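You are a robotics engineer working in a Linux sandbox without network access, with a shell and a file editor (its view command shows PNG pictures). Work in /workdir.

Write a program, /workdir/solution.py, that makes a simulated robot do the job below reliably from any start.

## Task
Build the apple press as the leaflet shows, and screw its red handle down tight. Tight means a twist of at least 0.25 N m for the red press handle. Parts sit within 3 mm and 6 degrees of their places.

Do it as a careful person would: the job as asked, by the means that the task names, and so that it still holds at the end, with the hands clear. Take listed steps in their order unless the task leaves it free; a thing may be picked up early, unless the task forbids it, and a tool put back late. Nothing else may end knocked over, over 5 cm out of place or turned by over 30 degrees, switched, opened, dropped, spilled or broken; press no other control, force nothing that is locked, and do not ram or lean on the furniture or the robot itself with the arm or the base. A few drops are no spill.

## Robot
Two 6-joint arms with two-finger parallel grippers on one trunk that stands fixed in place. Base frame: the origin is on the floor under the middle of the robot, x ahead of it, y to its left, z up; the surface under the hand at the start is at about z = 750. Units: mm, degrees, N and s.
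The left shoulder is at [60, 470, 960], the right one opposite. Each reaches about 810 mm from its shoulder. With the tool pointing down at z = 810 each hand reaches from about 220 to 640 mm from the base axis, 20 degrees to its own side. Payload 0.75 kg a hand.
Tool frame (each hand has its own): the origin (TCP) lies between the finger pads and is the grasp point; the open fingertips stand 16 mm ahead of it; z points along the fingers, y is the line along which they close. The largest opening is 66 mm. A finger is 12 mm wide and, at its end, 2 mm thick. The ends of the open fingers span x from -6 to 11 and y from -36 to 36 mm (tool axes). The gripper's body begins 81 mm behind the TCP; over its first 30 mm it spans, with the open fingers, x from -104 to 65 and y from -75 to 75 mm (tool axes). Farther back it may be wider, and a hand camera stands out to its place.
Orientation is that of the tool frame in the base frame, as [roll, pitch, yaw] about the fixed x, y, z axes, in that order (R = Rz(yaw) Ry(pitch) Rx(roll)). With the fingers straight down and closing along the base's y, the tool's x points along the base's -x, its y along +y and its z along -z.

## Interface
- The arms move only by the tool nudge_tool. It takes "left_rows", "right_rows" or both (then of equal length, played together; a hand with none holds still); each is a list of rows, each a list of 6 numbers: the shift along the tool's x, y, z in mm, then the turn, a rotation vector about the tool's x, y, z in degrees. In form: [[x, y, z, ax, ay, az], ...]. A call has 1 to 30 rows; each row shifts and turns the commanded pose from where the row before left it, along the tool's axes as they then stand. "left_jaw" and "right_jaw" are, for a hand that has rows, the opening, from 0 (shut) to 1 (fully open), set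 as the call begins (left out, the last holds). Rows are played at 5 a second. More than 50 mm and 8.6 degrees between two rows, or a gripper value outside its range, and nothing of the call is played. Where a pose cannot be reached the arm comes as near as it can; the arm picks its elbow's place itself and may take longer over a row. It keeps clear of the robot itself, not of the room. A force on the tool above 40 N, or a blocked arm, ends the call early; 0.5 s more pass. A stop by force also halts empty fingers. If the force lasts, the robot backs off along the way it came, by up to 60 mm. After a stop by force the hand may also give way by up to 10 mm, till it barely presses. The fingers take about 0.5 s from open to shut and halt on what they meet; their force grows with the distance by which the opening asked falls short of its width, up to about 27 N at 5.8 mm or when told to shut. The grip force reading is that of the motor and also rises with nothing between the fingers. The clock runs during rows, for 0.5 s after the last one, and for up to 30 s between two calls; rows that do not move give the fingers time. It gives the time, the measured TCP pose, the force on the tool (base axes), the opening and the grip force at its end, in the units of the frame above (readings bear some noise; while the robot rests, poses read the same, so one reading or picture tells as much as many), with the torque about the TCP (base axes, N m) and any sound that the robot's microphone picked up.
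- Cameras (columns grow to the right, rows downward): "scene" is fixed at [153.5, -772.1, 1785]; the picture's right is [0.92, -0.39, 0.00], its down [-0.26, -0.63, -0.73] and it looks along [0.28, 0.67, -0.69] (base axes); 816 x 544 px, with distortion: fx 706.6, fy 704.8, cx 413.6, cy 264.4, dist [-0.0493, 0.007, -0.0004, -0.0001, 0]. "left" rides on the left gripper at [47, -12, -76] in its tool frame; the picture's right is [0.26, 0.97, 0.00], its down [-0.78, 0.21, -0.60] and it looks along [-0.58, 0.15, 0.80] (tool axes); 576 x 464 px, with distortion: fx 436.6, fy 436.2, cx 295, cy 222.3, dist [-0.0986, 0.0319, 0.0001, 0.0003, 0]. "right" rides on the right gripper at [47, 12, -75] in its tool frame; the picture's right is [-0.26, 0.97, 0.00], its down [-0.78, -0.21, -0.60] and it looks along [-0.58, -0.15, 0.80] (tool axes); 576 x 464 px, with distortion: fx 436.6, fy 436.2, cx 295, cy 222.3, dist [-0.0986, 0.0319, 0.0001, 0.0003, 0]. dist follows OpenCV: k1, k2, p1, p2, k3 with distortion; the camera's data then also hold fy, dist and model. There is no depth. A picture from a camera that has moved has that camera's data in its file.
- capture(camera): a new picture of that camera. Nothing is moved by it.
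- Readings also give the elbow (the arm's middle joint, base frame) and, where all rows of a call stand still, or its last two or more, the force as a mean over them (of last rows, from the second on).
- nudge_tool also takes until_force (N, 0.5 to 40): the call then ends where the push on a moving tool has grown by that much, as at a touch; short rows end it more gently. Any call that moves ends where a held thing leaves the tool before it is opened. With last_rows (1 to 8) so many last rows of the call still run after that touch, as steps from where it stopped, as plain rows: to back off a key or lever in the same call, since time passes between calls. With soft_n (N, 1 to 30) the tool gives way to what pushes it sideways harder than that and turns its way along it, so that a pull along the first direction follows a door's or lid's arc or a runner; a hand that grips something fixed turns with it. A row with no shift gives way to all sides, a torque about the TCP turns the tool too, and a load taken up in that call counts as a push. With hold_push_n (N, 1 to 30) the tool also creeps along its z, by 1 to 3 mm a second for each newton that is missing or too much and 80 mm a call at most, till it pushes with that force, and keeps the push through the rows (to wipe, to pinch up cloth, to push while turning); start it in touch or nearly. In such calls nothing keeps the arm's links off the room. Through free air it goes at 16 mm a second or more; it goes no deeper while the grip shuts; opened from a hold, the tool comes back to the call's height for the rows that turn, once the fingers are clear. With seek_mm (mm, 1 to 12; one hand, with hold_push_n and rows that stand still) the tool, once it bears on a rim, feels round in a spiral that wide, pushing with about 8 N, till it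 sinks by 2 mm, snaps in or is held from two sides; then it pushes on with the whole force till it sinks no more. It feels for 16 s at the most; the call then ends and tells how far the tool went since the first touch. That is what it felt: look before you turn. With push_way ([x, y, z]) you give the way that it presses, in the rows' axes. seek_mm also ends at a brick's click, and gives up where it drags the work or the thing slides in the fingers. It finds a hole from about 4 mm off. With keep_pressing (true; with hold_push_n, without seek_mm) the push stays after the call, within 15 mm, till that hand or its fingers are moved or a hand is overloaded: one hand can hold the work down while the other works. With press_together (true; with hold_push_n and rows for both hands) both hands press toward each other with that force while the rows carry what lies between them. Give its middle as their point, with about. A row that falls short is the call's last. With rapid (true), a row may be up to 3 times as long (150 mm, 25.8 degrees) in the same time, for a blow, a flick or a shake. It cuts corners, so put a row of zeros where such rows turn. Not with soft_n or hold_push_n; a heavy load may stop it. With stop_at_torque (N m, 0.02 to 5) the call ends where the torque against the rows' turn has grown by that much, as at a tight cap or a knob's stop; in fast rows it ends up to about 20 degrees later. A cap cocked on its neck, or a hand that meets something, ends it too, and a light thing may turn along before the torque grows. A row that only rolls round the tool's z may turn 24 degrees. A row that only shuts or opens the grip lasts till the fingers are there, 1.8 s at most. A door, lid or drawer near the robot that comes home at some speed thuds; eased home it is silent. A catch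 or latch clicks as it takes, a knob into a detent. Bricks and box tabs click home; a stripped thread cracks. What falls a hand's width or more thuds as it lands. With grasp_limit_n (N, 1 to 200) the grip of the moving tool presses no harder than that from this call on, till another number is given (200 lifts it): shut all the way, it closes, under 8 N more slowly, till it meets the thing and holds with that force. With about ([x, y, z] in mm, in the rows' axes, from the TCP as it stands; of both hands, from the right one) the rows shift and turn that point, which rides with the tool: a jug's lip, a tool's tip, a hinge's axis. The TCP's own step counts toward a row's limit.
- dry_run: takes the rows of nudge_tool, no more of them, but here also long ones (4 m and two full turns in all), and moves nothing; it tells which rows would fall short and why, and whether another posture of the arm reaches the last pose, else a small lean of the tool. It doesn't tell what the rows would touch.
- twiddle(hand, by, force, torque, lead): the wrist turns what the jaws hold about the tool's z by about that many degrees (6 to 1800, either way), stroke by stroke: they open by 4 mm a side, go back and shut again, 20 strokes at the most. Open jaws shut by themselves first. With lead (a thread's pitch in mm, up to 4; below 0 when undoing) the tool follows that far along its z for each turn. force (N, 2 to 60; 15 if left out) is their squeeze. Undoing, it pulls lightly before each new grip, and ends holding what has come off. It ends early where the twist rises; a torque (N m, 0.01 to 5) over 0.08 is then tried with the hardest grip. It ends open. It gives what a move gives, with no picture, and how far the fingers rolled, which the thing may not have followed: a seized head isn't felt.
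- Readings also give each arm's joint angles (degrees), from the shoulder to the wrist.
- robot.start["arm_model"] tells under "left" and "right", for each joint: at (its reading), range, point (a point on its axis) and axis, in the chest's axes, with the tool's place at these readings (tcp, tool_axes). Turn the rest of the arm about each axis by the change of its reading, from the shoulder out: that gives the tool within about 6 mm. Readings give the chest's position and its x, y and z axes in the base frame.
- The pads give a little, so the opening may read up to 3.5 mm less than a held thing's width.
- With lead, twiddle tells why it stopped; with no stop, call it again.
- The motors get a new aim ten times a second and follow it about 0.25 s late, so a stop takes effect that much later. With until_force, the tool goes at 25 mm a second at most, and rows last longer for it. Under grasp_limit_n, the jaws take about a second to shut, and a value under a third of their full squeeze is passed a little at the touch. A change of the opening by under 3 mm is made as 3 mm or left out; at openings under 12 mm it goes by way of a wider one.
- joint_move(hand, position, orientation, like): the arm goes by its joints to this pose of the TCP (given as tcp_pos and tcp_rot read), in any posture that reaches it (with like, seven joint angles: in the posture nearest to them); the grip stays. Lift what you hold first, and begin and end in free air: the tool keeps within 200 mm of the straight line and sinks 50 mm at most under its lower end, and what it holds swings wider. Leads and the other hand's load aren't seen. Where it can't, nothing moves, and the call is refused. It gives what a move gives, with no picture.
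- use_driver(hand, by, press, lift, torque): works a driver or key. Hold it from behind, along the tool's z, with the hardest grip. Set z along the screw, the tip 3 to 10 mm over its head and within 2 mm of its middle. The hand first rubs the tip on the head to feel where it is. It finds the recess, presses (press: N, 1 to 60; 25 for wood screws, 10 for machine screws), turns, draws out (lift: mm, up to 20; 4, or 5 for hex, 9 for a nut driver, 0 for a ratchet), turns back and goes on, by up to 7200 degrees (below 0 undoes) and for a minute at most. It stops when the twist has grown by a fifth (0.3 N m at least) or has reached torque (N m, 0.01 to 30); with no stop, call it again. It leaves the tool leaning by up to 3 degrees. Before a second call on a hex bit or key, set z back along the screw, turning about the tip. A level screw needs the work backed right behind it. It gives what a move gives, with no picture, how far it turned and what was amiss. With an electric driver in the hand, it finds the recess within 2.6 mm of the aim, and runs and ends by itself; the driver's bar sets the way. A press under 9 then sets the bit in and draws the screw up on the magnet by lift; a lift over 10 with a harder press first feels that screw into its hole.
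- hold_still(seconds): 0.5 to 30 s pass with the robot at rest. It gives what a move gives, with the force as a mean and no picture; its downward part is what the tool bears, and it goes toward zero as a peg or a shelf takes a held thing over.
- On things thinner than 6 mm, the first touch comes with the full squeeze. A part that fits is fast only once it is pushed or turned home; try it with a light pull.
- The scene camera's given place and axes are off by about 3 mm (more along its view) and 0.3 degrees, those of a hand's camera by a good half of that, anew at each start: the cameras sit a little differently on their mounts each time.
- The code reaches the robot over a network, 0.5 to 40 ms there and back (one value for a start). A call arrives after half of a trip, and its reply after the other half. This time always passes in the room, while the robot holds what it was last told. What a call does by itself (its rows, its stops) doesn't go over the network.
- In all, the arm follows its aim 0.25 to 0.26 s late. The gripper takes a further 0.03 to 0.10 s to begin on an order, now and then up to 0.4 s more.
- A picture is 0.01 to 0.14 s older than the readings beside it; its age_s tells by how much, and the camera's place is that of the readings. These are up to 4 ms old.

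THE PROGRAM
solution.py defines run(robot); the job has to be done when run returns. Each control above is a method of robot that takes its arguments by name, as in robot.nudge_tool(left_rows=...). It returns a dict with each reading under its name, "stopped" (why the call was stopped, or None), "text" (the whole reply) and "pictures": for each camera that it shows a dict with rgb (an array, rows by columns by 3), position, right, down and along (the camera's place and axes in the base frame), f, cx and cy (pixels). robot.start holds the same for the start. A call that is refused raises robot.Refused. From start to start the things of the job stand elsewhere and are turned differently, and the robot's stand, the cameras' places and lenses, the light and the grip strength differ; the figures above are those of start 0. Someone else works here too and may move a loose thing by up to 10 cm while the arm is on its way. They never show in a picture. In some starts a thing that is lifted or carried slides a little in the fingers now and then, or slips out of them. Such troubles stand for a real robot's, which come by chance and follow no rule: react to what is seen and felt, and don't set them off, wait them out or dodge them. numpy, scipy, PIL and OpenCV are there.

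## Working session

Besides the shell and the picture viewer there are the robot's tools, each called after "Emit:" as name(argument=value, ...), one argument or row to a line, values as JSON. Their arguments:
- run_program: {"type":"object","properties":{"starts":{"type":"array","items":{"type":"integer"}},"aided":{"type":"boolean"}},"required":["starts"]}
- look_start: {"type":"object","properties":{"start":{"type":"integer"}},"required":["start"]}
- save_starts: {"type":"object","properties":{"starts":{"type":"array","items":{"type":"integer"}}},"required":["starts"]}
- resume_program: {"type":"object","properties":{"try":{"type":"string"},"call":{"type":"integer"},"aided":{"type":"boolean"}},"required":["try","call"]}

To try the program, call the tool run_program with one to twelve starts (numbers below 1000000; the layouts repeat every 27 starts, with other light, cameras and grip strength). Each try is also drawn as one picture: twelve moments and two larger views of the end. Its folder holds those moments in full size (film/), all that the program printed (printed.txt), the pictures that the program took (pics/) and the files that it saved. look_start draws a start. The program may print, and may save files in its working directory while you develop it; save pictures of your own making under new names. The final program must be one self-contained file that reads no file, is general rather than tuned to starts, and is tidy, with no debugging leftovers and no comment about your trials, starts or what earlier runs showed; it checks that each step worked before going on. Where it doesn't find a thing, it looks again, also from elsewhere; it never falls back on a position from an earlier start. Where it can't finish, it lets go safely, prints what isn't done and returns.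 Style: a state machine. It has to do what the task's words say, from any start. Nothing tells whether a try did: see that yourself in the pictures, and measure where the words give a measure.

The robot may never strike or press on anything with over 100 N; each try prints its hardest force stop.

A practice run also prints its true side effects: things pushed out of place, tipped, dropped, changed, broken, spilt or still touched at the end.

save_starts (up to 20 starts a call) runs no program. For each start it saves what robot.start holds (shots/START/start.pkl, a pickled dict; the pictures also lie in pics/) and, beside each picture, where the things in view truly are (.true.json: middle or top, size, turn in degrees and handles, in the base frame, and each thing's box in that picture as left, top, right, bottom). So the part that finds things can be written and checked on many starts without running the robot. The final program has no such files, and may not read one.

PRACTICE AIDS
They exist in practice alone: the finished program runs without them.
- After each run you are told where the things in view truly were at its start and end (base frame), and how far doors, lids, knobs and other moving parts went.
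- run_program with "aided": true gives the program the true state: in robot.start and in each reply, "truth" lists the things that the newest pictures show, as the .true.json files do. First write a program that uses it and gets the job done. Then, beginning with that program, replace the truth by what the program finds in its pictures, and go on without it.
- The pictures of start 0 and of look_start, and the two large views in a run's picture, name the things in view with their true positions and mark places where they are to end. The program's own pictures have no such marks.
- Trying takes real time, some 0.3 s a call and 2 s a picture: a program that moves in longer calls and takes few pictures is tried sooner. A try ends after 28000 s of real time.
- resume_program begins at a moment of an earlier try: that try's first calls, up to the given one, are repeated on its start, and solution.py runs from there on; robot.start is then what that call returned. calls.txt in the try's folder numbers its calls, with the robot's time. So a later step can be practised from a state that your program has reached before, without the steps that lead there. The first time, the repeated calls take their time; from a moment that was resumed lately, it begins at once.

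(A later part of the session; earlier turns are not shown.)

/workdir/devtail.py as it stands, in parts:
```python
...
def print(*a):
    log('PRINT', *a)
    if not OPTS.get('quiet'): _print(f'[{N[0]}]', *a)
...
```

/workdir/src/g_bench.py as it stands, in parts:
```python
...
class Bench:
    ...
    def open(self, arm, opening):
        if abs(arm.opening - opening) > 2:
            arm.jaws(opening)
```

Emit:
run_program(
  starts=[139,140,141,142,143,144,145,146,147,148,149,150],
)

```text
start 139: the program ran to its end; ended at 1402 s after 894 calls; force stops 0; side effects: none; picture: runs/034_start139/film.png
truly, at the start (base frame, mm): steel juice pan middle [570.0, 438.0, 772.0], turned -16.0 degrees; black slotted floor middle [408.0, 658.0, 776.0], turned -158.0 degrees; beech stave middle [363.0, 77.0, 807.0], turned 0.0 degrees; beech stave middle [363.0, 32.0, 807.0], turned 0.0 degrees; beech stave middle [363.0, -13.0, 807.0], turned 0.0 degrees; beech stave middle [363.0, -58.0, 807.0], turned 0.0 degrees; beech stave middle [363.0, -103.0, 807.0], turned 0.0 degrees; beech stave middle [363.0, -148.0, 807.0], turned 0.0 degrees; beech stave middle [418.0, 77.0, 807.0], turned 0.0 degrees; beech stave middle [418.0, 32.0, 807.0], turned 0.0 degrees; beech stave middle [418.0, -13.0, 807.0], turned 0.0 degrees; beech stave middle [418.0, -58.0, 807.0], turned 0.0 degrees; beech stave middle [418.0, -103.0, 807.0], turned 0.0 degrees; beech stave middle [418.0, -148.0, 807.0], turned 0.0 degrees; steel hoop middle [542.0, -10.0, 771.0], turned -54.0 degrees; green press piston middle [513.0, -182.0, 803.0], turned -159.0 degrees
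truly, at the end (base frame, mm): steel juice pan middle [519.0, 230.0, 802.0], turned -89.0 degrees; black slotted floor middle [533.0, 230.0, 811.0], turned 89.0 degrees; beech stave middle [558.0, 185.0, 841.0], turned -62.0 degrees; beech stave middle [585.0, 229.0, 841.0], turned -1.0 degrees; beech stave middle [532.0, 178.0, 841.0], turned 88.0 degrees; beech stave middle [506.0, 186.0, 841.0], turned 58.0 degrees; beech stave middle [487.0, 205.0, 841.0], turned 28.0 degrees; beech stave middle [481.0, 232.0, 841.0], turned -1.0 degrees; beech stave middle [577.0, 203.0, 841.0], turned -32.0 degrees; beech stave middle [560.0, 275.0, 841.0], turned 59.0 degrees; beech stave middle [579.0, 255.0, 841.0], turned 29.0 degrees; beech stave middle [534.0, 282.0, 841.0], turned 89.0 degrees; beech stave middle [508.0, 276.0, 841.0], turned 119.0 degrees; steel hoop middle [533.0, 230.0, 879.0], turned -22.0 degrees; green press piston middle [534.0, 231.0, 867.0], turned -89.0 degrees; brass thrust washer middle [533.0, 230.0, 912.0], turned 114.0 degrees
seated 18 troubles 2 real 3631 cpu 168

start 140: the program ran to its end; ended at 1439 s after 939 calls; force stops 0; side effects: none; picture: runs/034_start140/film.png
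truly, at the start (base frame, mm): steel juice pan middle [610.0, 395.0, 772.0], turned 13.0 degrees; black slotted floor middle [392.0, 437.0, 777.0], turned 28.0 degrees; beech stave middle [363.0, 28.0, 807.0], turned 0.0 degrees; beech stave middle [363.0, -17.0, 807.0], turned 0.0 degrees; beech stave middle [363.0, -62.0, 807.0], turned 0.0 degrees; beech stave middle [363.0, -107.0, 807.0], turned 0.0 degrees; beech stave middle [363.0, -152.0, 807.0], turned 0.0 degrees; beech stave middle [363.0, -197.0, 807.0], turned 0.0 degrees; beech stave middle [418.0, 28.0, 807.0], turned 0.0 degrees; beech stave middle [418.0, -17.0, 807.0], turned 0.0 degrees; beech stave middle [418.0, -62.0, 807.0], turned 0.0 degrees; beech stave middle [418.0, -107.0, 807.0], turned 0.0 degrees; beech stave middle [418.0, -152.0, 807.0], turned 0.0 degrees; beech stave middle [418.0, -197.0, 807.0], turned 0.0 degrees; steel hoop middle [568.0, 0.0, 771.0], turned -90.0 degrees; green press piston middle [613.0, -158.0, 803.0], turned 77.0 degrees
truly, at the end (base frame, mm): steel juice pan middle [519.0, 180.0, 802.0], turned -89.0 degrees; black slotted floor middle [533.0, 180.0, 811.0], turned 0.0 degrees; beech stave middle [533.0, 128.0, 841.0], turned 90.0 degrees; beech stave middle [578.0, 155.0, 841.0], turned -30.0 degrees; beech stave middle [585.0, 181.0, 841.0], turned 0.0 degrees; beech stave middle [558.0, 225.0, 841.0], turned 61.0 degrees; beech stave middle [532.0, 232.0, 841.0], turned 90.0 degrees; beech stave middle [507.0, 225.0, 841.0], turned 120.0 degrees; beech stave middle [578.0, 207.0, 841.0], turned 31.0 degrees; beech stave middle [507.0, 135.0, 841.0], turned 60.0 degrees; beech stave middle [488.0, 154.0, 841.0], turned 30.0 degrees; beech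 stave middle [488.0, 206.0, 841.0], turned -30.0 degrees; beech stave middle [481.0, 180.0, 841.0], turned 0.0 degrees; steel hoop middle [533.0, 180.0, 879.0], turned -62.0 degrees; green press piston middle [533.0, 179.0, 867.0], turned 120.0 degrees; brass thrust washer middle [533.0, 180.0, 912.0], turned 170.0 degrees
seated 18 troubles 0 real 3604 cpu 159

start 141: the program ran to its end; ended at 1424 s after 911 calls; force stops 0; side effects: none; picture: runs/034_start141/film.png
truly, at the start (base frame, mm): steel juice pan middle [544.0, 380.0, 772.0], turned -90.0 degrees; black slotted floor middle [410.0, 578.0, 777.0], turned -38.0 degrees; beech stave middle [363.0, 27.0, 807.0], turned 0.0 degrees; beech stave middle [363.0, -18.0, 807.0], turned 0.0 degrees; beech stave middle [363.0, -63.0, 807.0], turned 0.0 degrees; beech stave middle [363.0, -108.0, 807.0], turned 0.0 degrees; beech stave middle [363.0, -153.0, 807.0], turned 0.0 degrees; beech stave middle [363.0, -198.0, 807.0], turned 0.0 degrees; beech stave middle [418.0, 27.0, 807.0], turned 0.0 degrees; beech stave middle [418.0, -18.0, 807.0], turned 0.0 degrees; beech stave middle [418.0, -63.0, 807.0], turned 0.0 degrees; beech stave middle [418.0, -108.0, 807.0], turned 0.0 degrees; beech stave middle [418.0, -153.0, 807.0], turned 0.0 degrees; beech stave middle [418.0, -198.0, 807.0], turned 0.0 degrees; steel hoop middle [568.0, 0.0, 771.0], turned -90.0 degrees; green press piston middle [513.0, -153.0, 803.0], turned 81.0 degrees
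truly, at the end (base frame, mm): steel juice pan middle [519.0, 180.0, 802.0], turned -91.0 degrees; black slotted floor middle [533.0, 180.0, 811.0], turned -89.0 degrees; beech stave middle [577.0, 207.0, 841.0], turned 31.0 degrees; beech stave middle [585.0, 181.0, 841.0], turned 1.0 degrees; beech stave middle [534.0, 128.0, 841.0], turned 91.0 degrees; beech stave middle [558.0, 226.0, 841.0], turned 62.0 degrees; beech stave middle [532.0, 232.0, 841.0], turned 91.0 degrees; beech stave middle [506.0, 224.0, 841.0], turned -59.0 degrees; beech stave middle [579.0, 155.0, 841.0], turned -29.0 degrees; beech stave middle [560.0, 136.0, 841.0], turned 121.0 degrees; beech stave middle [508.0, 135.0, 841.0], turned 61.0 degrees; beech stave middle [489.0, 153.0, 841.0], turned 31.0 degrees; beech stave middle [487.0, 205.0, 841.0], turned -29.0 degrees; beech stave middle [481.0, 179.0, 841.0], turned 1.0 degrees; steel hoop middle [533.0, 180.0, 879.0], turned -101.0 degrees; green press piston middle [533.0, 181.0, 867.0], turned 138.0 degrees
seated 18 troubles 1 real 3644 cpu 168

start 142: the program ran to its end; ended at 1568 s after 978 calls; force stops 0; side effects: none; picture: runs/034_start142/film.png
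truly, at the start (base frame, mm): steel juice pan middle [594.0, 430.0, 772.0], turned -90.0 degrees; black slotted floor middle [517.0, 644.0, 777.0], turned -48.0 degrees; beech stave middle [413.0, 77.0, 807.0], turned 0.0 degrees; beech stave middle [413.0, 32.0, 807.0], turned 0.0 degrees; beech stave middle [413.0, -13.0, 807.0], turned 0.0 degrees; beech stave middle [413.0, -58.0, 807.0], turned 0.0 degrees; beech stave middle [413.0, -103.0, 807.0], turned 0.0 degrees; beech stave middle [413.0, -148.0, 807.0], turned 0.0 degrees; beech stave middle [468.0, 77.0, 807.0], turned 0.0 degrees; beech stave middle [468.0, 32.0, 807.0], turned 0.0 degrees; beech stave middle [468.0, -13.0, 807.0], turned 0.0 degrees; beech stave middle [468.0, -58.0, 807.0], turned 0.0 degrees; beech stave middle [468.0, -103.0, 807.0], turned 0.0 degrees; beech stave middle [468.0, -148.0, 807.0], turned 0.0 degrees; steel hoop middle [618.0, 50.0, 771.0], turned -90.0 degrees; green press piston middle [546.0, -125.0, 803.0], turned 88.0 degrees
truly, at the end (base frame, mm): steel juice pan middle [570.0, 230.0, 802.0], turned -90.0 degrees; black slotted floor middle [583.0, 230.0, 811.0], turned -91.0 degrees; beech stave middle [557.0, 186.0, 841.0], turned 59.0 degrees; beech stave middle [635.0, 230.0, 841.0], turned -1.0 degrees; beech stave middle [610.0, 275.0, 841.0], turned 59.0 degrees; beech stave middle [583.0, 178.0, 841.0], turned 89.0 degrees; beech stave middle [585.0, 282.0, 841.0], turned 89.0 degrees; beech stave middle [531.0, 231.0, 841.0], turned -1.0 degrees; beech stave middle [628.0, 204.0, 841.0], turned -31.0 degrees; beech stave middle [609.0, 185.0, 841.0], turned 119.0 degrees; beech stave middle [629.0, 255.0, 841.0], turned 29.0 degrees; beech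 stave middle [538.0, 205.0, 841.0], turned 29.0 degrees; beech stave middle [558.0, 276.0, 841.0], turned 119.0 degrees; steel hoop middle [582.0, 230.0, 879.0], turned -100.0 degrees; green press piston middle [583.0, 230.0, 867.0], turned 121.0 degrees; brass thrust washer middle [583.0, 230.0, 912.0], turned -88.0 degrees
seated 18 troubles 0 real 4093 cpu 225

start 143: the program ran to its end; ended at 1527 s after 979 calls; force stops 0; side effects: none; picture: runs/034_start143/film.png
truly, at the start (base frame, mm): steel juice pan middle [601.0, 418.0, 772.0], turned -158.0 degrees; black slotted floor middle [378.0, 489.0, 777.0], turned 160.0 degrees; beech stave middle [363.0, 28.0, 807.0], turned 0.0 degrees; beech stave middle [363.0, -17.0, 807.0], turned 0.0 degrees; beech stave middle [363.0, -62.0, 807.0], turned 0.0 degrees; beech stave middle [363.0, -107.0, 807.0], turned 0.0 degrees; beech stave middle [363.0, -152.0, 807.0], turned 0.0 degrees; beech stave middle [363.0, -197.0, 807.0], turned 0.0 degrees; beech stave middle [418.0, 28.0, 807.0], turned 0.0 degrees; beech stave middle [418.0, -17.0, 807.0], turned 0.0 degrees; beech stave middle [418.0, -62.0, 807.0], turned 0.0 degrees; beech stave middle [418.0, -107.0, 807.0], turned 0.0 degrees; beech stave middle [418.0, -152.0, 807.0], turned 0.0 degrees; beech stave middle [418.0, -197.0, 807.0], turned 0.0 degrees; steel hoop middle [568.0, 0.0, 771.0], turned -90.0 degrees; green press piston middle [560.0, -263.0, 799.0], turned 180.0 degrees
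truly, at the end (base frame, mm): steel juice pan middle [519.0, 180.0, 802.0], turned -91.0 degrees; black slotted floor middle [533.0, 180.0, 811.0], turned 89.0 degrees; beech stave middle [532.0, 128.0, 841.0], turned 89.0 degrees; beech stave middle [578.0, 205.0, 841.0], turned 30.0 degrees; beech stave middle [585.0, 179.0, 841.0], turned 0.0 degrees; beech stave middle [559.0, 225.0, 841.0], turned 60.0 degrees; beech stave middle [507.0, 225.0, 841.0], turned 119.0 degrees; beech stave middle [578.0, 153.0, 841.0], turned -31.0 degrees; beech stave middle [558.0, 134.0, 841.0], turned 119.0 degrees; beech stave middle [506.0, 135.0, 841.0], turned 59.0 degrees; beech stave middle [488.0, 154.0, 841.0], turned 29.0 degrees; beech stave middle [481.0, 180.0, 841.0], turned -1.0 degrees; steel hoop middle [533.0, 179.0, 879.0], turned -46.0 degrees; green press piston middle [533.0, 181.0, 867.0], turned -128.0 degrees; brass thrust washer middle [533.0, 180.0, 912.0], turned -101.0 degrees; red press handle middle [533.0, 180.0, 932.0], turned -32.0 degrees
seated 18 troubles 2 real 3767 cpu 180

start 144: the program ran to its end; ended at 1492 s after 971 calls; force stops 0; side effects: none; picture: runs/034_start144/film.png
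truly, at the start (base frame, mm): steel juice pan middle [643.0, 398.0, 772.0], turned 105.0 degrees; black slotted floor middle [352.0, 544.0, 777.0], turned 98.0 degrees; beech stave middle [363.0, 27.0, 807.0], turned 0.0 degrees; beech stave middle [363.0, -18.0, 807.0], turned 0.0 degrees; beech stave middle [363.0, -63.0, 807.0], turned 0.0 degrees; beech stave middle [363.0, -108.0, 807.0], turned 0.0 degrees; beech stave middle [363.0, -153.0, 807.0], turned 0.0 degrees; beech stave middle [363.0, -198.0, 807.0], turned 0.0 degrees; beech stave middle [418.0, 27.0, 807.0], turned 0.0 degrees; beech stave middle [418.0, -18.0, 807.0], turned 0.0 degrees; beech stave middle [418.0, -63.0, 807.0], turned 0.0 degrees; beech stave middle [418.0, -108.0, 807.0], turned 0.0 degrees; beech stave middle [418.0, -153.0, 807.0], turned 0.0 degrees; beech stave middle [418.0, -198.0, 807.0], turned 0.0 degrees; steel hoop middle [568.0, 0.0, 771.0], turned -90.0 degrees; green press piston middle [504.0, -136.0, 803.0], turned -58.0 degrees
truly, at the end (base frame, mm): steel juice pan middle [519.0, 180.0, 802.0], turned -89.0 degrees; black slotted floor middle [534.0, 180.0, 811.0], turned 89.0 degrees; beech stave middle [533.0, 128.0, 841.0], turned 89.0 degrees; beech stave middle [579.0, 205.0, 841.0], turned 29.0 degrees; beech stave middle [560.0, 224.0, 841.0], turned 59.0 degrees; beech stave middle [534.0, 231.0, 841.0], turned 89.0 degrees; beech stave middle [508.0, 225.0, 841.0], turned 119.0 degrees; beech stave middle [578.0, 153.0, 841.0], turned -31.0 degrees; beech stave middle [585.0, 179.0, 841.0], turned -1.0 degrees; beech stave middle [507.0, 135.0, 841.0], turned 60.0 degrees; beech stave middle [488.0, 154.0, 841.0], turned 29.0 degrees;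 beech stave middle [489.0, 206.0, 841.0], turned -31.0 degrees; beech stave middle [481.0, 180.0, 841.0], turned -1.0 degrees; steel hoop middle [532.0, 180.0, 879.0], turned -47.0 degrees; green press piston middle [533.0, 179.0, 867.0], turned 0.0 degrees; brass thrust washer middle [533.0, 181.0, 912.0], turned 9.0 degrees
seated 18 troubles 0 real 3850 cpu 170

start 145: the program ran to its end; ended at 1417 s after 920 calls; force stops 0; side effects: none; picture: runs/034_start145/film.png
truly, at the start (base frame, mm): steel juice pan middle [625.0, 400.0, 772.0], turned 70.0 degrees; black slotted floor middle [394.0, 570.0, 777.0], turned -15.0 degrees; beech stave middle [363.0, 27.0, 807.0], turned 0.0 degrees; beech stave middle [363.0, -18.0, 807.0], turned 0.0 degrees; beech stave middle [363.0, -63.0, 807.0], turned 0.0 degrees; beech stave middle [363.0, -108.0, 807.0], turned 0.0 degrees; beech stave middle [363.0, -153.0, 807.0], turned 0.0 degrees; beech stave middle [363.0, -198.0, 807.0], turned 0.0 degrees; beech stave middle [418.0, 27.0, 807.0], turned 0.0 degrees; beech stave middle [418.0, -18.0, 807.0], turned 0.0 degrees; beech stave middle [418.0, -63.0, 807.0], turned 0.0 degrees; beech stave middle [418.0, -108.0, 807.0], turned 0.0 degrees; beech stave middle [418.0, -153.0, 807.0], turned 0.0 degrees; beech stave middle [418.0, -198.0, 807.0], turned 0.0 degrees; steel hoop middle [554.0, -31.0, 771.0], turned -54.0 degrees; green press piston middle [605.0, -202.0, 803.0], turned -117.0 degrees
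truly, at the end (base frame, mm): steel juice pan middle [519.0, 181.0, 802.0], turned -92.0 degrees; black slotted floor middle [533.0, 180.0, 811.0], turned -90.0 degrees; beech stave middle [578.0, 206.0, 841.0], turned 30.0 degrees; beech stave middle [533.0, 128.0, 841.0], turned 90.0 degrees; beech stave middle [559.0, 225.0, 841.0], turned 60.0 degrees; beech stave middle [488.0, 154.0, 841.0], turned 30.0 degrees; beech stave middle [508.0, 226.0, 841.0], turned 120.0 degrees; beech stave middle [578.0, 154.0, 841.0], turned -30.0 degrees; beech stave middle [585.0, 180.0, 841.0], turned 0.0 degrees; beech stave middle [507.0, 135.0, 841.0], turned 60.0 degrees; beech stave middle [533.0, 232.0, 841.0], turned 90.0 degrees; beech stave middle [488.0, 206.0, 841.0], turned -30.0 degrees; beech stave middle [481.0, 181.0, 841.0], turned 0.0 degrees; steel hoop middle [532.0, 180.0, 879.0], turned -44.0 degrees; green press piston middle [532.0, 180.0, 867.0], turned -74.0 degrees; brass thrust washer middle [534.0, 180.0, 912.0], turned -175.0 degrees
seated 18 troubles 0 real 3678 cpu 157

start 146: the program ran to its end; ended at 1660 s after 1053 calls; force stops 0; side effects: none; picture: runs/034_start146/film.png
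truly, at the start (base frame, mm): steel juice pan middle [617.0, 315.0, 772.0], turned -166.0 degrees; black slotted floor middle [371.0, 439.0, 777.0], turned -7.0 degrees; beech stave middle [363.0, -72.0, 807.0], turned 0.0 degrees; beech stave middle [363.0, -117.0, 807.0], turned 0.0 degrees; beech stave middle [363.0, -162.0, 807.0], turned 0.0 degrees; beech stave middle [363.0, -207.0, 807.0], turned 0.0 degrees; beech stave middle [363.0, -252.0, 807.0], turned 0.0 degrees; beech stave middle [363.0, -297.0, 807.0], turned 0.0 degrees; beech stave middle [418.0, -72.0, 807.0], turned 0.0 degrees; beech stave middle [418.0, -117.0, 807.0], turned 0.0 degrees; beech stave middle [418.0, -162.0, 807.0], turned 0.0 degrees; beech stave middle [418.0, -207.0, 807.0], turned 0.0 degrees; beech stave middle [418.0, -252.0, 807.0], turned 0.0 degrees; steel hoop middle [519.0, -96.0, 771.0], turned -161.0 degrees; green press piston middle [531.0, -313.0, 803.0], turned -30.0 degrees; brass thrust washer middle [305.0, 262.0, 761.0], turned 168.0 degrees
truly, at the end (base frame, mm): steel juice pan middle [519.0, 81.0, 802.0], turned -91.0 degrees; black slotted floor middle [533.0, 81.0, 811.0], turned 0.0 degrees; beech stave middle [578.0, 54.0, 841.0], turned -30.0 degrees; beech stave middle [533.0, 28.0, 841.0], turned 90.0 degrees; beech stave middle [585.0, 80.0, 841.0], turned 0.0 degrees; beech stave middle [508.0, 125.0, 841.0], turned 120.0 degrees; beech stave middle [534.0, 132.0, 841.0], turned 90.0 degrees; beech stave middle [559.0, 125.0, 841.0], turned 60.0 degrees; beech stave middle [559.0, 35.0, 841.0], turned -60.0 degrees; beech stave middle [579.0, 106.0, 841.0], turned 30.0 degrees; beech stave middle [489.0, 107.0, 841.0], turned -30.0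 degrees; beech stave middle [481.0, 81.0, 841.0], turned 0.0 degrees; beech stave middle [488.0, 55.0, 841.0], turned 30.0 degrees; beech stave middle [507.0, 36.0, 841.0], turned 60.0 degrees; steel hoop middle [534.0, 80.0, 879.0], turned -153.0 degrees; green press piston middle [533.0, 81.0, 867.0], turned -13.0 degrees
seated 18 troubles 1 real 4193 cpu 194

start 147: the program ran to its end; ended at 1353 s after 860 calls; force stops 0; side effects: none; picture: runs/034_start147/film.png
truly, at the start (base frame, mm): steel juice pan middle [494.0, 380.0, 772.0], turned -90.0 degrees; black slotted floor middle [451.0, 554.0, 777.0], turned 77.0 degrees; beech stave middle [313.0, 27.0, 807.0], turned 0.0 degrees; beech stave middle [313.0, -18.0, 807.0], turned 0.0 degrees; beech stave middle [313.0, -63.0, 807.0], turned 0.0 degrees; beech stave middle [313.0, -108.0, 807.0], turned 0.0 degrees; beech stave middle [313.0, -153.0, 807.0], turned 0.0 degrees; beech stave middle [313.0, -198.0, 807.0], turned 0.0 degrees; beech stave middle [368.0, 27.0, 807.0], turned 0.0 degrees; beech stave middle [368.0, -18.0, 807.0], turned 0.0 degrees; beech stave middle [368.0, -63.0, 807.0], turned 0.0 degrees; beech stave middle [368.0, -108.0, 807.0], turned 0.0 degrees; beech stave middle [368.0, -153.0, 807.0], turned 0.0 degrees; beech stave middle [368.0, -198.0, 807.0], turned 0.0 degrees; steel hoop middle [470.0, 4.0, 771.0], turned 175.0 degrees; green press piston middle [482.0, -185.0, 803.0], turned 162.0 degrees
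truly, at the end (base frame, mm): steel juice pan middle [469.0, 180.0, 802.0], turned -91.0 degrees; black slotted floor middle [483.0, 180.0, 811.0], turned 90.0 degrees; beech stave middle [528.0, 154.0, 841.0], turned -30.0 degrees; beech stave middle [535.0, 180.0, 841.0], turned 0.0 degrees; beech stave middle [528.0, 206.0, 841.0], turned 30.0 degrees; beech stave middle [509.0, 225.0, 841.0], turned 60.0 degrees; beech stave middle [483.0, 232.0, 841.0], turned 90.0 degrees; beech stave middle [438.0, 207.0, 841.0], turned -31.0 degrees; beech stave middle [483.0, 128.0, 841.0], turned 90.0 degrees; beech stave middle [509.0, 135.0, 841.0], turned 120.0 degrees; beech stave middle [457.0, 135.0, 841.0], turned 60.0 degrees; beech stave middle [438.0, 154.0, 841.0], turned 30.0 degrees; beech stave middle [431.0, 180.0, 841.0], turned 0.0 degrees; beech stave middle [457.0, 225.0, 841.0], turned 120.0 degrees; steel hoop middle [483.0, 179.0, 879.0], turned -156.0 degrees; green press piston middle [482.0, 180.0, 867.0], turned -112.0 degrees
seated 18 troubles 0 real 3631 cpu 159

start 148: the program ran to its end; ended at 1520 s after 983 calls; force stops 0; side effects: none; picture: runs/034_start148/film.png
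truly, at the start (base frame, mm): steel juice pan middle [572.0, 349.0, 772.0], turned -94.0 degrees; black slotted floor middle [384.0, 536.0, 777.0], turned -164.0 degrees; beech stave middle [313.0, -22.0, 807.0], turned 0.0 degrees; beech stave middle [313.0, -67.0, 807.0], turned 0.0 degrees; beech stave middle [313.0, -112.0, 807.0], turned 0.0 degrees; beech stave middle [313.0, -157.0, 807.0], turned 0.0 degrees; beech stave middle [313.0, -202.0, 807.0], turned 0.0 degrees; beech stave middle [313.0, -247.0, 807.0], turned 0.0 degrees; beech stave middle [368.0, -22.0, 807.0], turned 0.0 degrees; beech stave middle [368.0, -67.0, 807.0], turned 0.0 degrees; beech stave middle [368.0, -112.0, 807.0], turned 0.0 degrees; beech stave middle [368.0, -157.0, 807.0], turned 0.0 degrees; beech stave middle [368.0, -202.0, 807.0], turned 0.0 degrees; beech stave middle [368.0, -247.0, 807.0], turned 0.0 degrees; steel hoop middle [551.0, -55.0, 771.0], turned -90.0 degrees; green press piston middle [503.0, -313.0, 799.0], turned 57.0 degrees
truly, at the end (base frame, mm): steel juice pan middle [469.0, 130.0, 802.0], turned -91.0 degrees; black slotted floor middle [483.0, 130.0, 811.0], turned -179.0 degrees; beech stave middle [528.0, 157.0, 841.0], turned 31.0 degrees; beech stave middle [510.0, 86.0, 841.0], turned 121.0 degrees; beech stave middle [484.0, 78.0, 841.0], turned 91.0 degrees; beech stave middle [508.0, 175.0, 841.0], turned 61.0 degrees; beech stave middle [482.0, 182.0, 841.0], turned 91.0 degrees; beech stave middle [528.0, 105.0, 841.0], turned -29.0 degrees; beech stave middle [535.0, 131.0, 841.0], turned 1.0 degrees; beech stave middle [458.0, 85.0, 841.0], turned 61.0 degrees; beech stave middle [431.0, 129.0, 841.0], turned 1.0 degrees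; beech stave middle [456.0, 175.0, 841.0], turned 121.0 degrees; beech stave middle [438.0, 104.0, 841.0], turned 31.0 degrees; steel hoop middle [483.0, 129.0, 879.0], turned -12.0 degrees; green press piston middle [483.0, 130.0, 867.0], turned 165.0 degrees; brass thrust washer middle [483.0, 130.0, 912.0], turned -166.0 degrees
seated 18 troubles 0 real 4014 cpu 177

start 149: the program ran to its end; ended at 1470 s after 947 calls; force stops 0; side effects: none; picture: runs/034_start149/film.png
truly, at the start (base frame, mm): steel juice pan middle [544.0, 380.0, 772.0], turned -90.0 degrees; black slotted floor middle [442.0, 570.0, 777.0], turned -77.0 degrees; beech stave middle [363.0, 27.0, 807.0], turned 0.0 degrees; beech stave middle [363.0, -18.0, 807.0], turned 0.0 degrees; beech stave middle [363.0, -63.0, 807.0], turned 0.0 degrees; beech stave middle [363.0, -108.0, 807.0], turned 0.0 degrees; beech stave middle [363.0, -153.0, 807.0], turned 0.0 degrees; beech stave middle [363.0, -198.0, 807.0], turned 0.0 degrees; beech stave middle [418.0, 27.0, 807.0], turned 0.0 degrees; beech stave middle [418.0, -18.0, 807.0], turned 0.0 degrees; beech stave middle [418.0, -63.0, 807.0], turned 0.0 degrees; beech stave middle [418.0, -108.0, 807.0], turned 0.0 degrees; beech stave middle [418.0, -153.0, 807.0], turned 0.0 degrees; beech stave middle [418.0, -198.0, 807.0], turned 0.0 degrees; steel hoop middle [568.0, 0.0, 771.0], turned -90.0 degrees; green press piston middle [527.0, -157.0, 803.0], turned -76.0 degrees
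truly, at the end (base frame, mm): steel juice pan middle [519.0, 180.0, 802.0], turned -91.0 degrees; black slotted floor middle [533.0, 180.0, 811.0], turned -91.0 degrees; beech stave middle [578.0, 206.0, 841.0], turned 29.0 degrees; beech stave middle [578.0, 154.0, 841.0], turned -31.0 degrees; beech stave middle [532.0, 128.0, 841.0], turned 89.0 degrees; beech stave middle [559.0, 225.0, 841.0], turned 59.0 degrees; beech stave middle [534.0, 232.0, 841.0], turned 89.0 degrees; beech stave middle [508.0, 225.0, 841.0], turned 119.0 degrees; beech stave middle [585.0, 180.0, 841.0], turned -1.0 degrees; beech stave middle [559.0, 135.0, 841.0], turned 119.0 degrees; beech stave middle [506.0, 136.0, 841.0], turned 59.0 degrees; beech stave middle [488.0, 155.0, 841.0], turned 29.0 degrees; beech stave middle [488.0, 207.0, 841.0], turned -31.0 degrees; beech stave middle [481.0, 181.0, 841.0], turned -1.0 degrees; steel hoop middle [533.0, 179.0, 879.0], turned -59.0 degrees; green press piston middle [534.0, 180.0, 867.0], turned -13.0 degrees
seated 18 troubles 1 real 3712 cpu 189

start 150: the program ran to its end; ended at 1660 s after 1077 calls; force stops 0; side effects: none; picture: runs/034_start150/film.png
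truly, at the start (base frame, mm): steel juice pan middle [708.0, 339.0, 772.0], turned 85.0 degrees; black slotted floor middle [430.0, 561.0, 775.0], turned -107.0 degrees; beech stave middle [413.0, -23.0, 807.0], turned 0.0 degrees; beech stave middle [413.0, -68.0, 807.0], turned 0.0 degrees; beech stave middle [413.0, -113.0, 807.0], turned 0.0 degrees; beech stave middle [413.0, -158.0, 807.0], turned 0.0 degrees; beech stave middle [413.0, -203.0, 807.0], turned 0.0 degrees; beech stave middle [413.0, -248.0, 807.0], turned 0.0 degrees; beech stave middle [468.0, -23.0, 807.0], turned 0.0 degrees; beech stave middle [468.0, -68.0, 807.0], turned 0.0 degrees; beech stave middle [468.0, -113.0, 807.0], turned 0.0 degrees; beech stave middle [468.0, -158.0, 807.0], turned 0.0 degrees; beech stave middle [468.0, -203.0, 807.0], turned 0.0 degrees; beech stave middle [468.0, -248.0, 807.0], turned 0.0 degrees; steel hoop middle [630.0, -119.0, 771.0], turned -118.0 degrees; green press piston middle [587.0, -277.0, 803.0], turned -108.0 degrees
truly, at the end (base frame, mm): steel juice pan middle [569.0, 130.0, 802.0], turned -92.0 degrees; black slotted floor middle [583.0, 130.0, 811.0], turned 180.0 degrees; beech stave middle [609.0, 85.0, 841.0], turned -60.0 degrees; beech stave middle [635.0, 130.0, 841.0], turned 0.0 degrees; beech stave middle [583.0, 79.0, 841.0], turned 90.0 degrees; beech stave middle [583.0, 182.0, 841.0], turned 90.0 degrees; beech stave middle [609.0, 175.0, 841.0], turned 60.0 degrees; beech stave middle [628.0, 104.0, 841.0], turned -30.0 degrees; beech stave middle [628.0, 156.0, 841.0], turned 30.0 degrees; beech stave middle [538.0, 157.0, 841.0], turned -30.0 degrees; beech stave middle [531.0, 130.0, 841.0], turned 0.0 degrees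; beech stave middle [538.0, 105.0, 841.0], turned 30.0 degrees; beech stave middle [557.0, 86.0, 841.0], turned 60.0 degrees; steel hoop middle [582.0, 130.0, 879.0], turned -58.0 degrees; green press piston middle [584.0, 130.0, 867.0], turned -78.0 degrees; brass thrust washer middle [583.0, 130.0, 912.0], turned -55.0 degrees
seated 18 troubles 0 real 4042 cpu 198
```

```bash
cd /workdir && grep PRINT runs/034_*/log.txt | cut -c1-200; python3 t48.py 2>&1 | tail -40; cat t48.py | head -40
```

```text
runs/034_start139/log.txt:[153] PRINT lower: the stave is held up 10 mm over its place
runs/034_start139/log.txt:[569] PRINT approach: the hoop is not where it was
runs/034_start139/log.txt:[894] PRINT The press is built and its handle is tight.
runs/034_start140/log.txt:[939] PRINT The press is built and its handle is tight.
runs/034_start141/log.txt:[49] PRINT approach: the pan is not where it was
runs/034_start141/log.txt:[909] PRINT The press is built and its handle is tight.
runs/034_start142/log.txt:[974] PRINT The press is built and its handle is tight.
runs/034_start143/log.txt:[729] PRINT carry: the left arm was stopped: stopped in row 6 (left hand): the held thing left the tool; the commanded pose is now the measured one
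runs/034_start143/log.txt:[780] PRINT grasp: the handle has left the fingers
runs/034_start143/log.txt:[977] PRINT The press is built and its handle is tight.
runs/034_start144/log.txt:[969] PRINT The press is built and its handle is tight.
runs/034_start145/log.txt:[917] PRINT The press is built and its handle is tight.
runs/034_start146/log.txt:[193] PRINT approach: no free way for the left arm
runs/034_start146/log.txt:[1051] PRINT The press is built and its handle is tight.
runs/034_start147/log.txt:[860] PRINT The press is built and its handle is tight.
runs/034_start148/log.txt:[981] PRINT The press is built and its handle is tight.
runs/034_start149/log.txt:[625] PRINT approach: the hoop is not where it was
runs/034_start149/log.txt:[945] PRINT The press is built and its handle is tight.
runs/034_start150/log.txt:[1075] PRINT The press is built and its handle is tight.
Counter({('stave', 8.0): 493, ('stave', 20.0): 71, ('pan', 4.0): 53, ('floor', 34.8): 49, ('washer', 32.0): 47, ('piston', 25.7): 46, ('handle', 28.8): 45, ('hoop', 19.0): 34, ('hoop', 20.0): 13})
failed [('028_start102', '105', 'pan', 4.0, 3.9, '7'), ('028_start95/', '98', 'pan', 4.0, 1.5, '9'), ('028_start95/', '156', 'pan', 4.0, 40.6, '7'), ('028_start95/', '213', 'pan', 4.0, -2.4, '11'), ('030_start114', '712', 'washer', 32.0, 12.0, '8'), ('033_start133', '778', 'washer', 32.0, 13.2, '9'), ('033_start134', '156', 'stave', 20.0, 13.0, '7')]
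('stave', 8) 493 h [-5.5 -1.3 -0.1  0.6  3.9] relax z [-5.2  0.1  0.3  0.9  4.2] first off [2.2 4.7 9.8] stalls 4
('stave', 20) 71 h [ 0.8  3.   4.9 11.9 13.2] relax z [-6.1 -0.8 -0.1  1.   5.3] first off [2.5 4.2 6.3] stalls 2
('washer', 32) 47 h [ 2.5  6.7  9.1 12.9 16.5] relax z [-3.1 -0.9  0.2  2.3  6.5] first off [ 3.1  8.1 12.2] stalls 1
('handle', 28.8) 45 h [-0.6 -0.5 -0.2  0.7  1.7] relax z [-0.6  0.   0.3  4.   5.8] first off [1.5 3.  5. ] stalls 0
('piston', 25.7) 46 h [0.1 0.4 0.8 1.2 1.4] relax z [0.  0.  0.2 0.8 2. ] first off [1.4 2.5 3. ] stalls 0
('floor', 34.8) 49 h [-1.3 -0.5  0.6  1.   1.5] relax z [-0.2  0.   0.2  0.4  0.9] first off [1.6 3.6 7. ] stalls 3
t100 147 s lean 22 h 6.3 F 2 rz 1.9 st 0  | t101 136 s lean 32 h 2.0 F 1 rz 0.1 st 0  | t101 170 s lean 32 h 13.2 F 9 rz 0.1 st 0  | t102 233 s lean 42 h 3.7 F 2 rz 0.5 st 0  | t102 264 s lean 52 h 3.0 F 2 rz 0.9 st 0  | t102 307 s lean 52 h 4.2 F 2 rz 5.3 st 0  | t102 800 s lean 22 h 5.3 F 2 rz -0.0 st 0  | t91/ 145 s lean 22 h 6.1 F 2 rz -0.3 st 0  | t92/ 173 s lean 42 h 5.0 F 2 rz -0.8 st 0  | t92/ 208 s lean 52 h 5.1 F 1 rz -0.4 st 0  | t93/ 137 s lean 12 h 4.9 F 1 rz -0.3 st 0  | t94/ 140 s lean 22 h 6.2 F 2 rz -0.2 st 0  | t96/ 176 s lean 42 h 1.3 F 1 rz -0.4 st 0  | t96/ 206 s lean 52 h 2.2 F 2 rz -0.4 st 0  | t96/ 270 s lean 42 h 11.4 F 3 rz -6.1 st 2  | t96/ 779 s lean 22 h 12.6 F 3 rz -4.5 st 0  | t97/ 151 s lean 42 h 4.9 F 2 rz -0.5 st 0  | t97/ 187 s lean 52 h 4.2 F 2 rz -0.2 st 0  | t98/ 182 s lean 42 h 5.0 F 1 rz -1.3 st 0  | t98/ 219 s lean 52 h 3.9 F 1 rz -0.4 st 0  | t99/ 146 s lean 22 h 5.4 F 2 rz -0.2 st 0  | t103 150 s lean 42 h 5.1 F 0 rz -0.1 st 0  | t103 185 s lean 52 h 2.4 F 1 rz -0.5 st 0  | t104 171 s lean 22 h 3.1 F 0 rz 0.2 st 0  | t105 145 s lean 22 h 4.3 F 0 rz 0.0 st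 0  | t106 146 s lean 22 h 12.7 F 9 rz 0.2 st 0  | t107 302 s lean 32 h 4.3 F 1 rz 2.2 st 0  | t107 336 s lean 32 h 4.9 F 1 rz -0.7 st 0  | t108 167 s lean 22 h 4.9 F 2 rz 0.0 st 0  | t110 145 s lean 22 h 6.2 F 1 rz -3.0 st 0  | t111 148 s lean 32 h 1.8 F 0 rz -0.1 st 0  | t111 186 s lean 32 h 5.3 F 1 rz -0.5 st 0  | t112 139 s lean 32 h 13.0 F 6 rz 0.1 st 0  | t113 148 s lean 22 h 4.8 F 1 rz -0.2 st 0  | t114 149 s lean 22 h 5.8 F 2 rz 1.0 st 0  | t127 159 s lean 22 h 3.9 F 1 rz -0.2 st 0  | t127 879 h lean 12 h -0.2 F 9 rz 0.1 st 0  | t128 134 s lean 32 h 11.7 F 7 rz 0.1 st 0  | t128 165 s lean 32 h 3.0 F 0 rz -0.4 st 0  | t128 793 h lean 12 h -0.2 F 2 rz 0.0 st 0  | t129 162 s lean 42 h 3.2 F 2 rz 0.6 st 0  | t129 199 s lean 52 h 1.3 F 2 rz -0.1 st 0  | t129 243 s lean 42 h 11.9 F 5 rz -0.3 st 0  | t129 729 s lean 22 h 3.3 F 2 rz -0.2 st 0  | t129 943 h lean 22 h 0.6 F 3 rz -0.4 st 0  | t130 151 s lean 42 h 13.1 F 10 rz 0.3 st 0  | t130 187 s lean 52 h 3.9 F 2 rz 0.6 st 0  | t130 887 h lean 22 h -0.5 F 2 rz -0.2 st 0  | t131 171 s lean 22 h 5.2 F 2 rz -2.4 st 0  | t131 801 h lean 12 h -0.2 F 11 rz 0.1 st 0  | t132 152 s lean 32 h 6.5 F 1 rz -1.1 st 0  | t132 743 h lean 0 h 0.7 F 0 rz 4.4 st 0  | t133 143 s lean 22 h 4.3 F 1 rz -0.2 st 0  | t134 156 s lean 32 h 13.0 F 7 rz 4.0 st 0 FAILED | t134 203 s lean 42 h 5.9 F 2 rz -0.3 st 0  | t134 241 s lean 32 h 5.7 F 2 rz -0.3 st 0  | t135 162 s lean 22 h 12.7 F 8 rz 0.0 st 0  | t135 768 h lean 12 h -0.2 F 11 rz 0.0 st 0  | t136 724 h lean 0 h -0.5 F 14 rz 0.3 st 0  | t137 141 s lean 22 h 6.0 F 1 rz -0.2 st 0  | t137 747 h lean 12 h -0.6 F 10 rz 0.1 st 0  | t138 143 s lean 32 h 4.9 F 1 rz -0.4 st 0  | t138 183 s lean 32 h 5.4 F 2 rz 2.2 st 0  | t138 863 h lean 12 h -0.1 F -4 rz 0.8 st 0  | t139 160 s lean 22 h 4.0 F 1 rz -0.0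 st 1  | t139 718 h lean 0 h -0.6 F 7 rz 0.3 st 0  | t140 146 s lean 22 h 3.2 F 0 rz 0.1 st 0  | t140 776 h lean 12 h -0.4 F 10 rz 0.5 st 0  | t141 143 s lean 22 h 4.6 F 1 rz 0.1 st 0  | t141 732 h lean 12 h -0.3 F 12 rz 3.8 st 0  | t142 168 s lean 32 h 3.5 F 0 rz -0.2 st 0  | t142 204 s lean 32 h 9.0 F -1 rz 0.3 st 0  | t142 811 h lean 12 h -0.4 F 10 rz 4.8 st 0  | t143 150 s lean 22 h 6.6 F 0 rz -3.2 st 0  | t143 818 h lean 12 h -0.3 F 12 rz 5.8 st 0  | t144 173 s lean 22 h 6.0 F 1 rz -0.4 st 0  | t144 806 h lean 12 h -0.4 F 12 rz 1.8 st 0  | t145 138 s lean 32 h 4.0 F 1 rz -0.6 st 0  | t145 742 h lean 12 h -0.3 F 8 rz 3.9 st 0  | t146 152 s lean 42 h 3.6 F 2 rz 0.1 st 0  | t146 187 s lean 52 h 3.5 F 0 rz 0.3 st 0  | t146 872 h lean 22 h -0.4 F 3 rz 4.0 st 0  | t147 144 s lean 12 h 5.9 F 1 rz 2.0 st 0  | t147 702 h lean 0 h -0.3 F 10 rz 1.8 st 0  | t148 141 s lean 22 h 6.1 F 1 rz -0.1 st 0  | t148 805 h lean 12 h -0.3 F 10 rz 1.6 st 0  | t149 165 s lean 22 h 9.1 F -1 rz 1.0 st 0  | t149 787 h lean 12 h -0.3 F 10 rz 2.9 st 0  | t150 167 s lean 42 h 3.9 F 2 rz -0.0 st 0  | t150 200 s lean 52 h 0.8 F 1 rz -0.1 st 0  | t150 242 s lean 42 h 3.0 F 2 rz 0.0 st 0  | t150 734 s lean 22 h 7.7 F 2 rz 0.2 st 0  | t150 914 h lean 22 h -0.0 F 8 rz 4.0 st 0  | import glob,re,numpy as np
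rows=[]
for f in sorted(glob.glob('runs/02[6-9]_*/log.txt')+glob.glob('runs/03*/log.txt')):
    cur=None; L=open(f).read().splitlines()
    for i,l in enumerate(L):
        m=re.search(r'move (\w+) (\w+) at .* w([\d.]+) lean (\d+) merit ([-\d.]+) final (\w+)',l)
        if m: cur=dict(run=f[5:17],name=m[2],w=float(m[3]),lean=m[4],merit=m[5],final=m[6],stalls=0,first=None)
        if not cur: continue
        if 'held up' in l: cur['stalls']+=1
        m=re.search(r'(see|found) (\w) (\w+) n(\d+) s([\d.]+) u(\d+) d(\d+) OK off \[(.*?)\]',l)
        if m and m[3]==cur['name'] and cur.get('al') and cur['first'] is None: cur['first']=np.array(m[8].split(),float)[:3]; cur['n']=m[4]
        if '== align' in l: cur['al']=1
        if 'push' in l and 'glide' in l and not cur.get('rel'): cur['F']=re.search(r'F \[(.*?)\]',l)[1].split()[2]
        m=re.search(r'height ([-\d.]+)$',l)
        if m: cur['h']=float(m[1])
        if '== release' in l: cur['rel']=1; g=next(x for x in L[i:] if 'glide' in x); cur['relax']=np.array(re.search(r'miss \[(.*?)\]',g)[1].split(),float); cur['call']=l.split(']')[0][1:]
        if 'placed' in l and cur.get('rel'): cur['placed']=np.array(re.search(r'placed \[(.*?)\]',l)[1].split(),float); rows.append(cur); cur=None
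        elif 'not in its place' in l and cur.get('rel'): cur['placed']=None; rows.append(cur); cur=None
fin=[r for r in rows if r['final']=='True']
from collections import Counter
print(Counter((r['name'],r['w']) for r in fin))
print('failed',[(r['run'],r['call'],r['name'],r['w'],r.get('h'),r.get('F')) for r in fin if r['placed'] is None])
for key in [('stave',8),('stave',20),('washer',32),('handle',28.8),('piston',25.7),('floor',34.8)]:
    R=[r for r in fin if (r['name'],r['w'])==key]
    h=np.array([r.get('h',np.nan) for r in R]); z=np.array([r['relax'][2] for r in R]); d=np.array([np.linalg.norm(r['first']) for r in R if r['first'] is not None])
    print(key,len(R),'h',np.nanpercentile(h,[0,10,50,90,100]).round(1),'relax z',np.percentile(z,[0,10,50,90,100]).round(1),'first off',np.percentile(d,[50,90,100]).round(1),'stalls',sum(r['stalls']>0 for r in R))
for r in fin:
    if r['w']==20 and r['name']=='stave' or r['name']=='handle' and r['run']>'033': print(r['run'][8:],r['call'],r['name'][0],'lean',r['lean'],'h',r.get('h'),'F',r.get('F'),'rz',r['relax'][2],'st',r['stalls'],'' if r['placed'] is not None else 'FAILED',end=' | ')
```

```bash
cd /workdir && ls runs/034_start139 runs/034_start139/film && python3 - <<'E'
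from PIL import Image
import glob
ims=[Image.open(f) for f in sorted(glob.glob('runs/034_*/film.png'))]
print(ims[0].size)
E
for d in runs/034_*; do grep -iE "twist|tight" $d/log.txt | tail -2 | cut -c1-160; done
```

```text
runs/034_start139:
calls.txt
cp_0046.pkl
cp_0081.pkl
cp_0117.pkl
cp_0165.pkl
cp_0197.pkl
cp_0228.pkl
cp_0262.pkl
cp_0291.pkl
cp_0330.pkl
cp_0367.pkl
cp_0402.pkl
cp_0434.pkl
cp_0469.pkl
cp_0500.pkl
cp_0558.pkl
cp_0569.pkl
cp_0604.pkl
cp_0659.pkl
cp_0693.pkl
cp_0722.pkl
film
film.png
log.txt
ov_0005_scene.pkl
ov_0008_left.pkl
ov_0011_left.pkl
ov_0015_left.pkl
ov_0020_left.pkl
ov_0024_left.pkl
ov_0030_right.pkl
ov_0033_right.pkl
ov_0037_right.pkl
ov_0041_right.pkl
ov_0046_right.pkl
ov_0049_left.pkl
ov_0053_left.pkl
ov_0064_right.pkl
ov_0072_right.pkl
ov_0076_right.pkl
ov_0081_right.pkl
ov_0085_left.pkl
ov_0088_left.pkl
ov_0096_right.pkl
ov_0105_right.pkl
ov_0117_right.pkl
ov_0123_left.pkl
ov_0133_right.pkl
ov_0141_right.pkl
ov_0153_right.pkl
ov_0157_right.pkl
ov_0165_right.pkl
ov_0171_left.pkl
ov_0181_right.pkl
ov_0190_right.pkl
ov_0197_right.pkl
ov_0205_left.pkl
ov_0214_right.pkl
ov_0221_right.pkl
ov_0228_right.pkl
ov_0235_left.pkl
ov_0244_right.pkl
ov_0252_right.pkl
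ov_0262_right.pkl
ov_0268_left.pkl
ov_0277_right.pkl
ov_0284_right.pkl
ov_0291_right.pkl
ov_0299_left.pkl
ov_0308_right.pkl
ov_0317_right.pkl
ov_0330_right.pkl
ov_0338_left.pkl
ov_0350_right.pkl
ov_0358_right.pkl
ov_0367_right.pkl
ov_0375_left.pkl
ov_0384_right.pkl
ov_0394_right.pkl
ov_0402_right.pkl
ov_0410_left.pkl
ov_0420_right.pkl
ov_0427_right.pkl
ov_0434_right.pkl
ov_0441_left.pkl
ov_0451_right.pkl
ov_0461_right.pkl
ov_0469_right.pkl
ov_0476_left.pkl
ov_0485_right.pkl
ov_0492_right.pkl
ov_0500_right.pkl
ov_0503_right.pkl
ov_0515_left.pkl
ov_0524_left.pkl
ov_0530_left.pkl
ov_0541_right.pkl
ov_0549_right.pkl
ov_0558_right.pkl
ov_0561_right.pkl
ov_0569_left.pkl
ov_0574_right.pkl
ov_0580_left.pkl
ov_0589_right.pkl
ov_0595_right.pkl
ov_0599_right.pkl
ov_0604_right.pkl
ov_0607_right.pkl
ov_0610_right.pkl
ov_0621_left.pkl
ov_0630_left.pkl
ov_0635_left.pkl
ov_0647_right.pkl
ov_0659_right.pkl
ov_0665_left.pkl
ov_0669_left.pkl
ov_0678_right.pkl
ov_0680_left.pkl
ov_0687_right.pkl
ov_0689_left.pkl
ov_0693_right.pkl
ov_0697_left.pkl
ov_0701_left.pkl
ov_0709_right.pkl
ov_0711_left.pkl
ov_0716_right.pkl
ov_0718_left.pkl
ov_0722_right.pkl
ov_0726_left.pkl
ov_0728_right.pkl
ov_0735_left.pkl
ov_0737_right.pkl
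ov_0744_left.pkl
ov_0746_right.pkl
ov_0753_left.pkl
ov_0755_right.pkl
ov_0762_left.pkl
ov_0764_right.pkl
ov_0771_left.pkl
ov_0773_right.pkl
ov_0780_left.pkl
ov_0782_right.pkl
ov_0789_left.pkl
ov_0791_right.pkl
ov_0798_left.pkl
ov_0800_right.pkl
ov_0807_left.pkl
ov_0809_right.pkl
ov_0816_left.pkl
ov_0818_right.pkl
ov_0841_left.pkl
ov_0843_right.pkl
ov_0866_left.pkl
ov_0868_right.pkl
ov_0890_left.pkl
ov_0892_right.pkl
pics
printed.txt
solution.py
start.pkl

runs/034_start139/film:
00_0s.png
01_51s.png
02_103s.png
03_149s.png
04_242s.png
05_335s.png
06_511s.png
07_699s.png
08_860s.png
09_1005s.png
10_1242s.png
11_1402s.png
(1280, 1000)
[887]   roll 56 59 twist 0.66
[894] PRINT The press is built and its handle is tight.
[932]   roll 95 98 twist 0.63
[939] PRINT The press is built and its handle is tight.
[902]   roll 36 39 twist 0.77
[909] PRINT The press is built and its handle is tight.
[967]   roll 101 104 twist 0.63
[974] PRINT The press is built and its handle is tight.
[970]   roll 66 69 twist 0.63
[977] PRINT The press is built and its handle is tight.
[963]   roll 95 98 twist 0.67
[969] PRINT The press is built and its handle is tight.
[910]   roll 64 67 twist 0.66
[917] PRINT The press is built and its handle is tight.
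[1043]   roll 72 75 twist 0.69
[1051] PRINT The press is built and its handle is tight.
[853]   roll 62 65 twist 0.66
[860] PRINT The press is built and its handle is tight.
[975]   roll 57 60 twist 0.65
[981] PRINT The press is built and its handle is tight.
[938]   roll 63 66 twist 0.65
[945] PRINT The press is built and its handle is tight.
[1067]   roll 79 82 twist 0.74
[1075] PRINT The press is built and its handle is tight.
```

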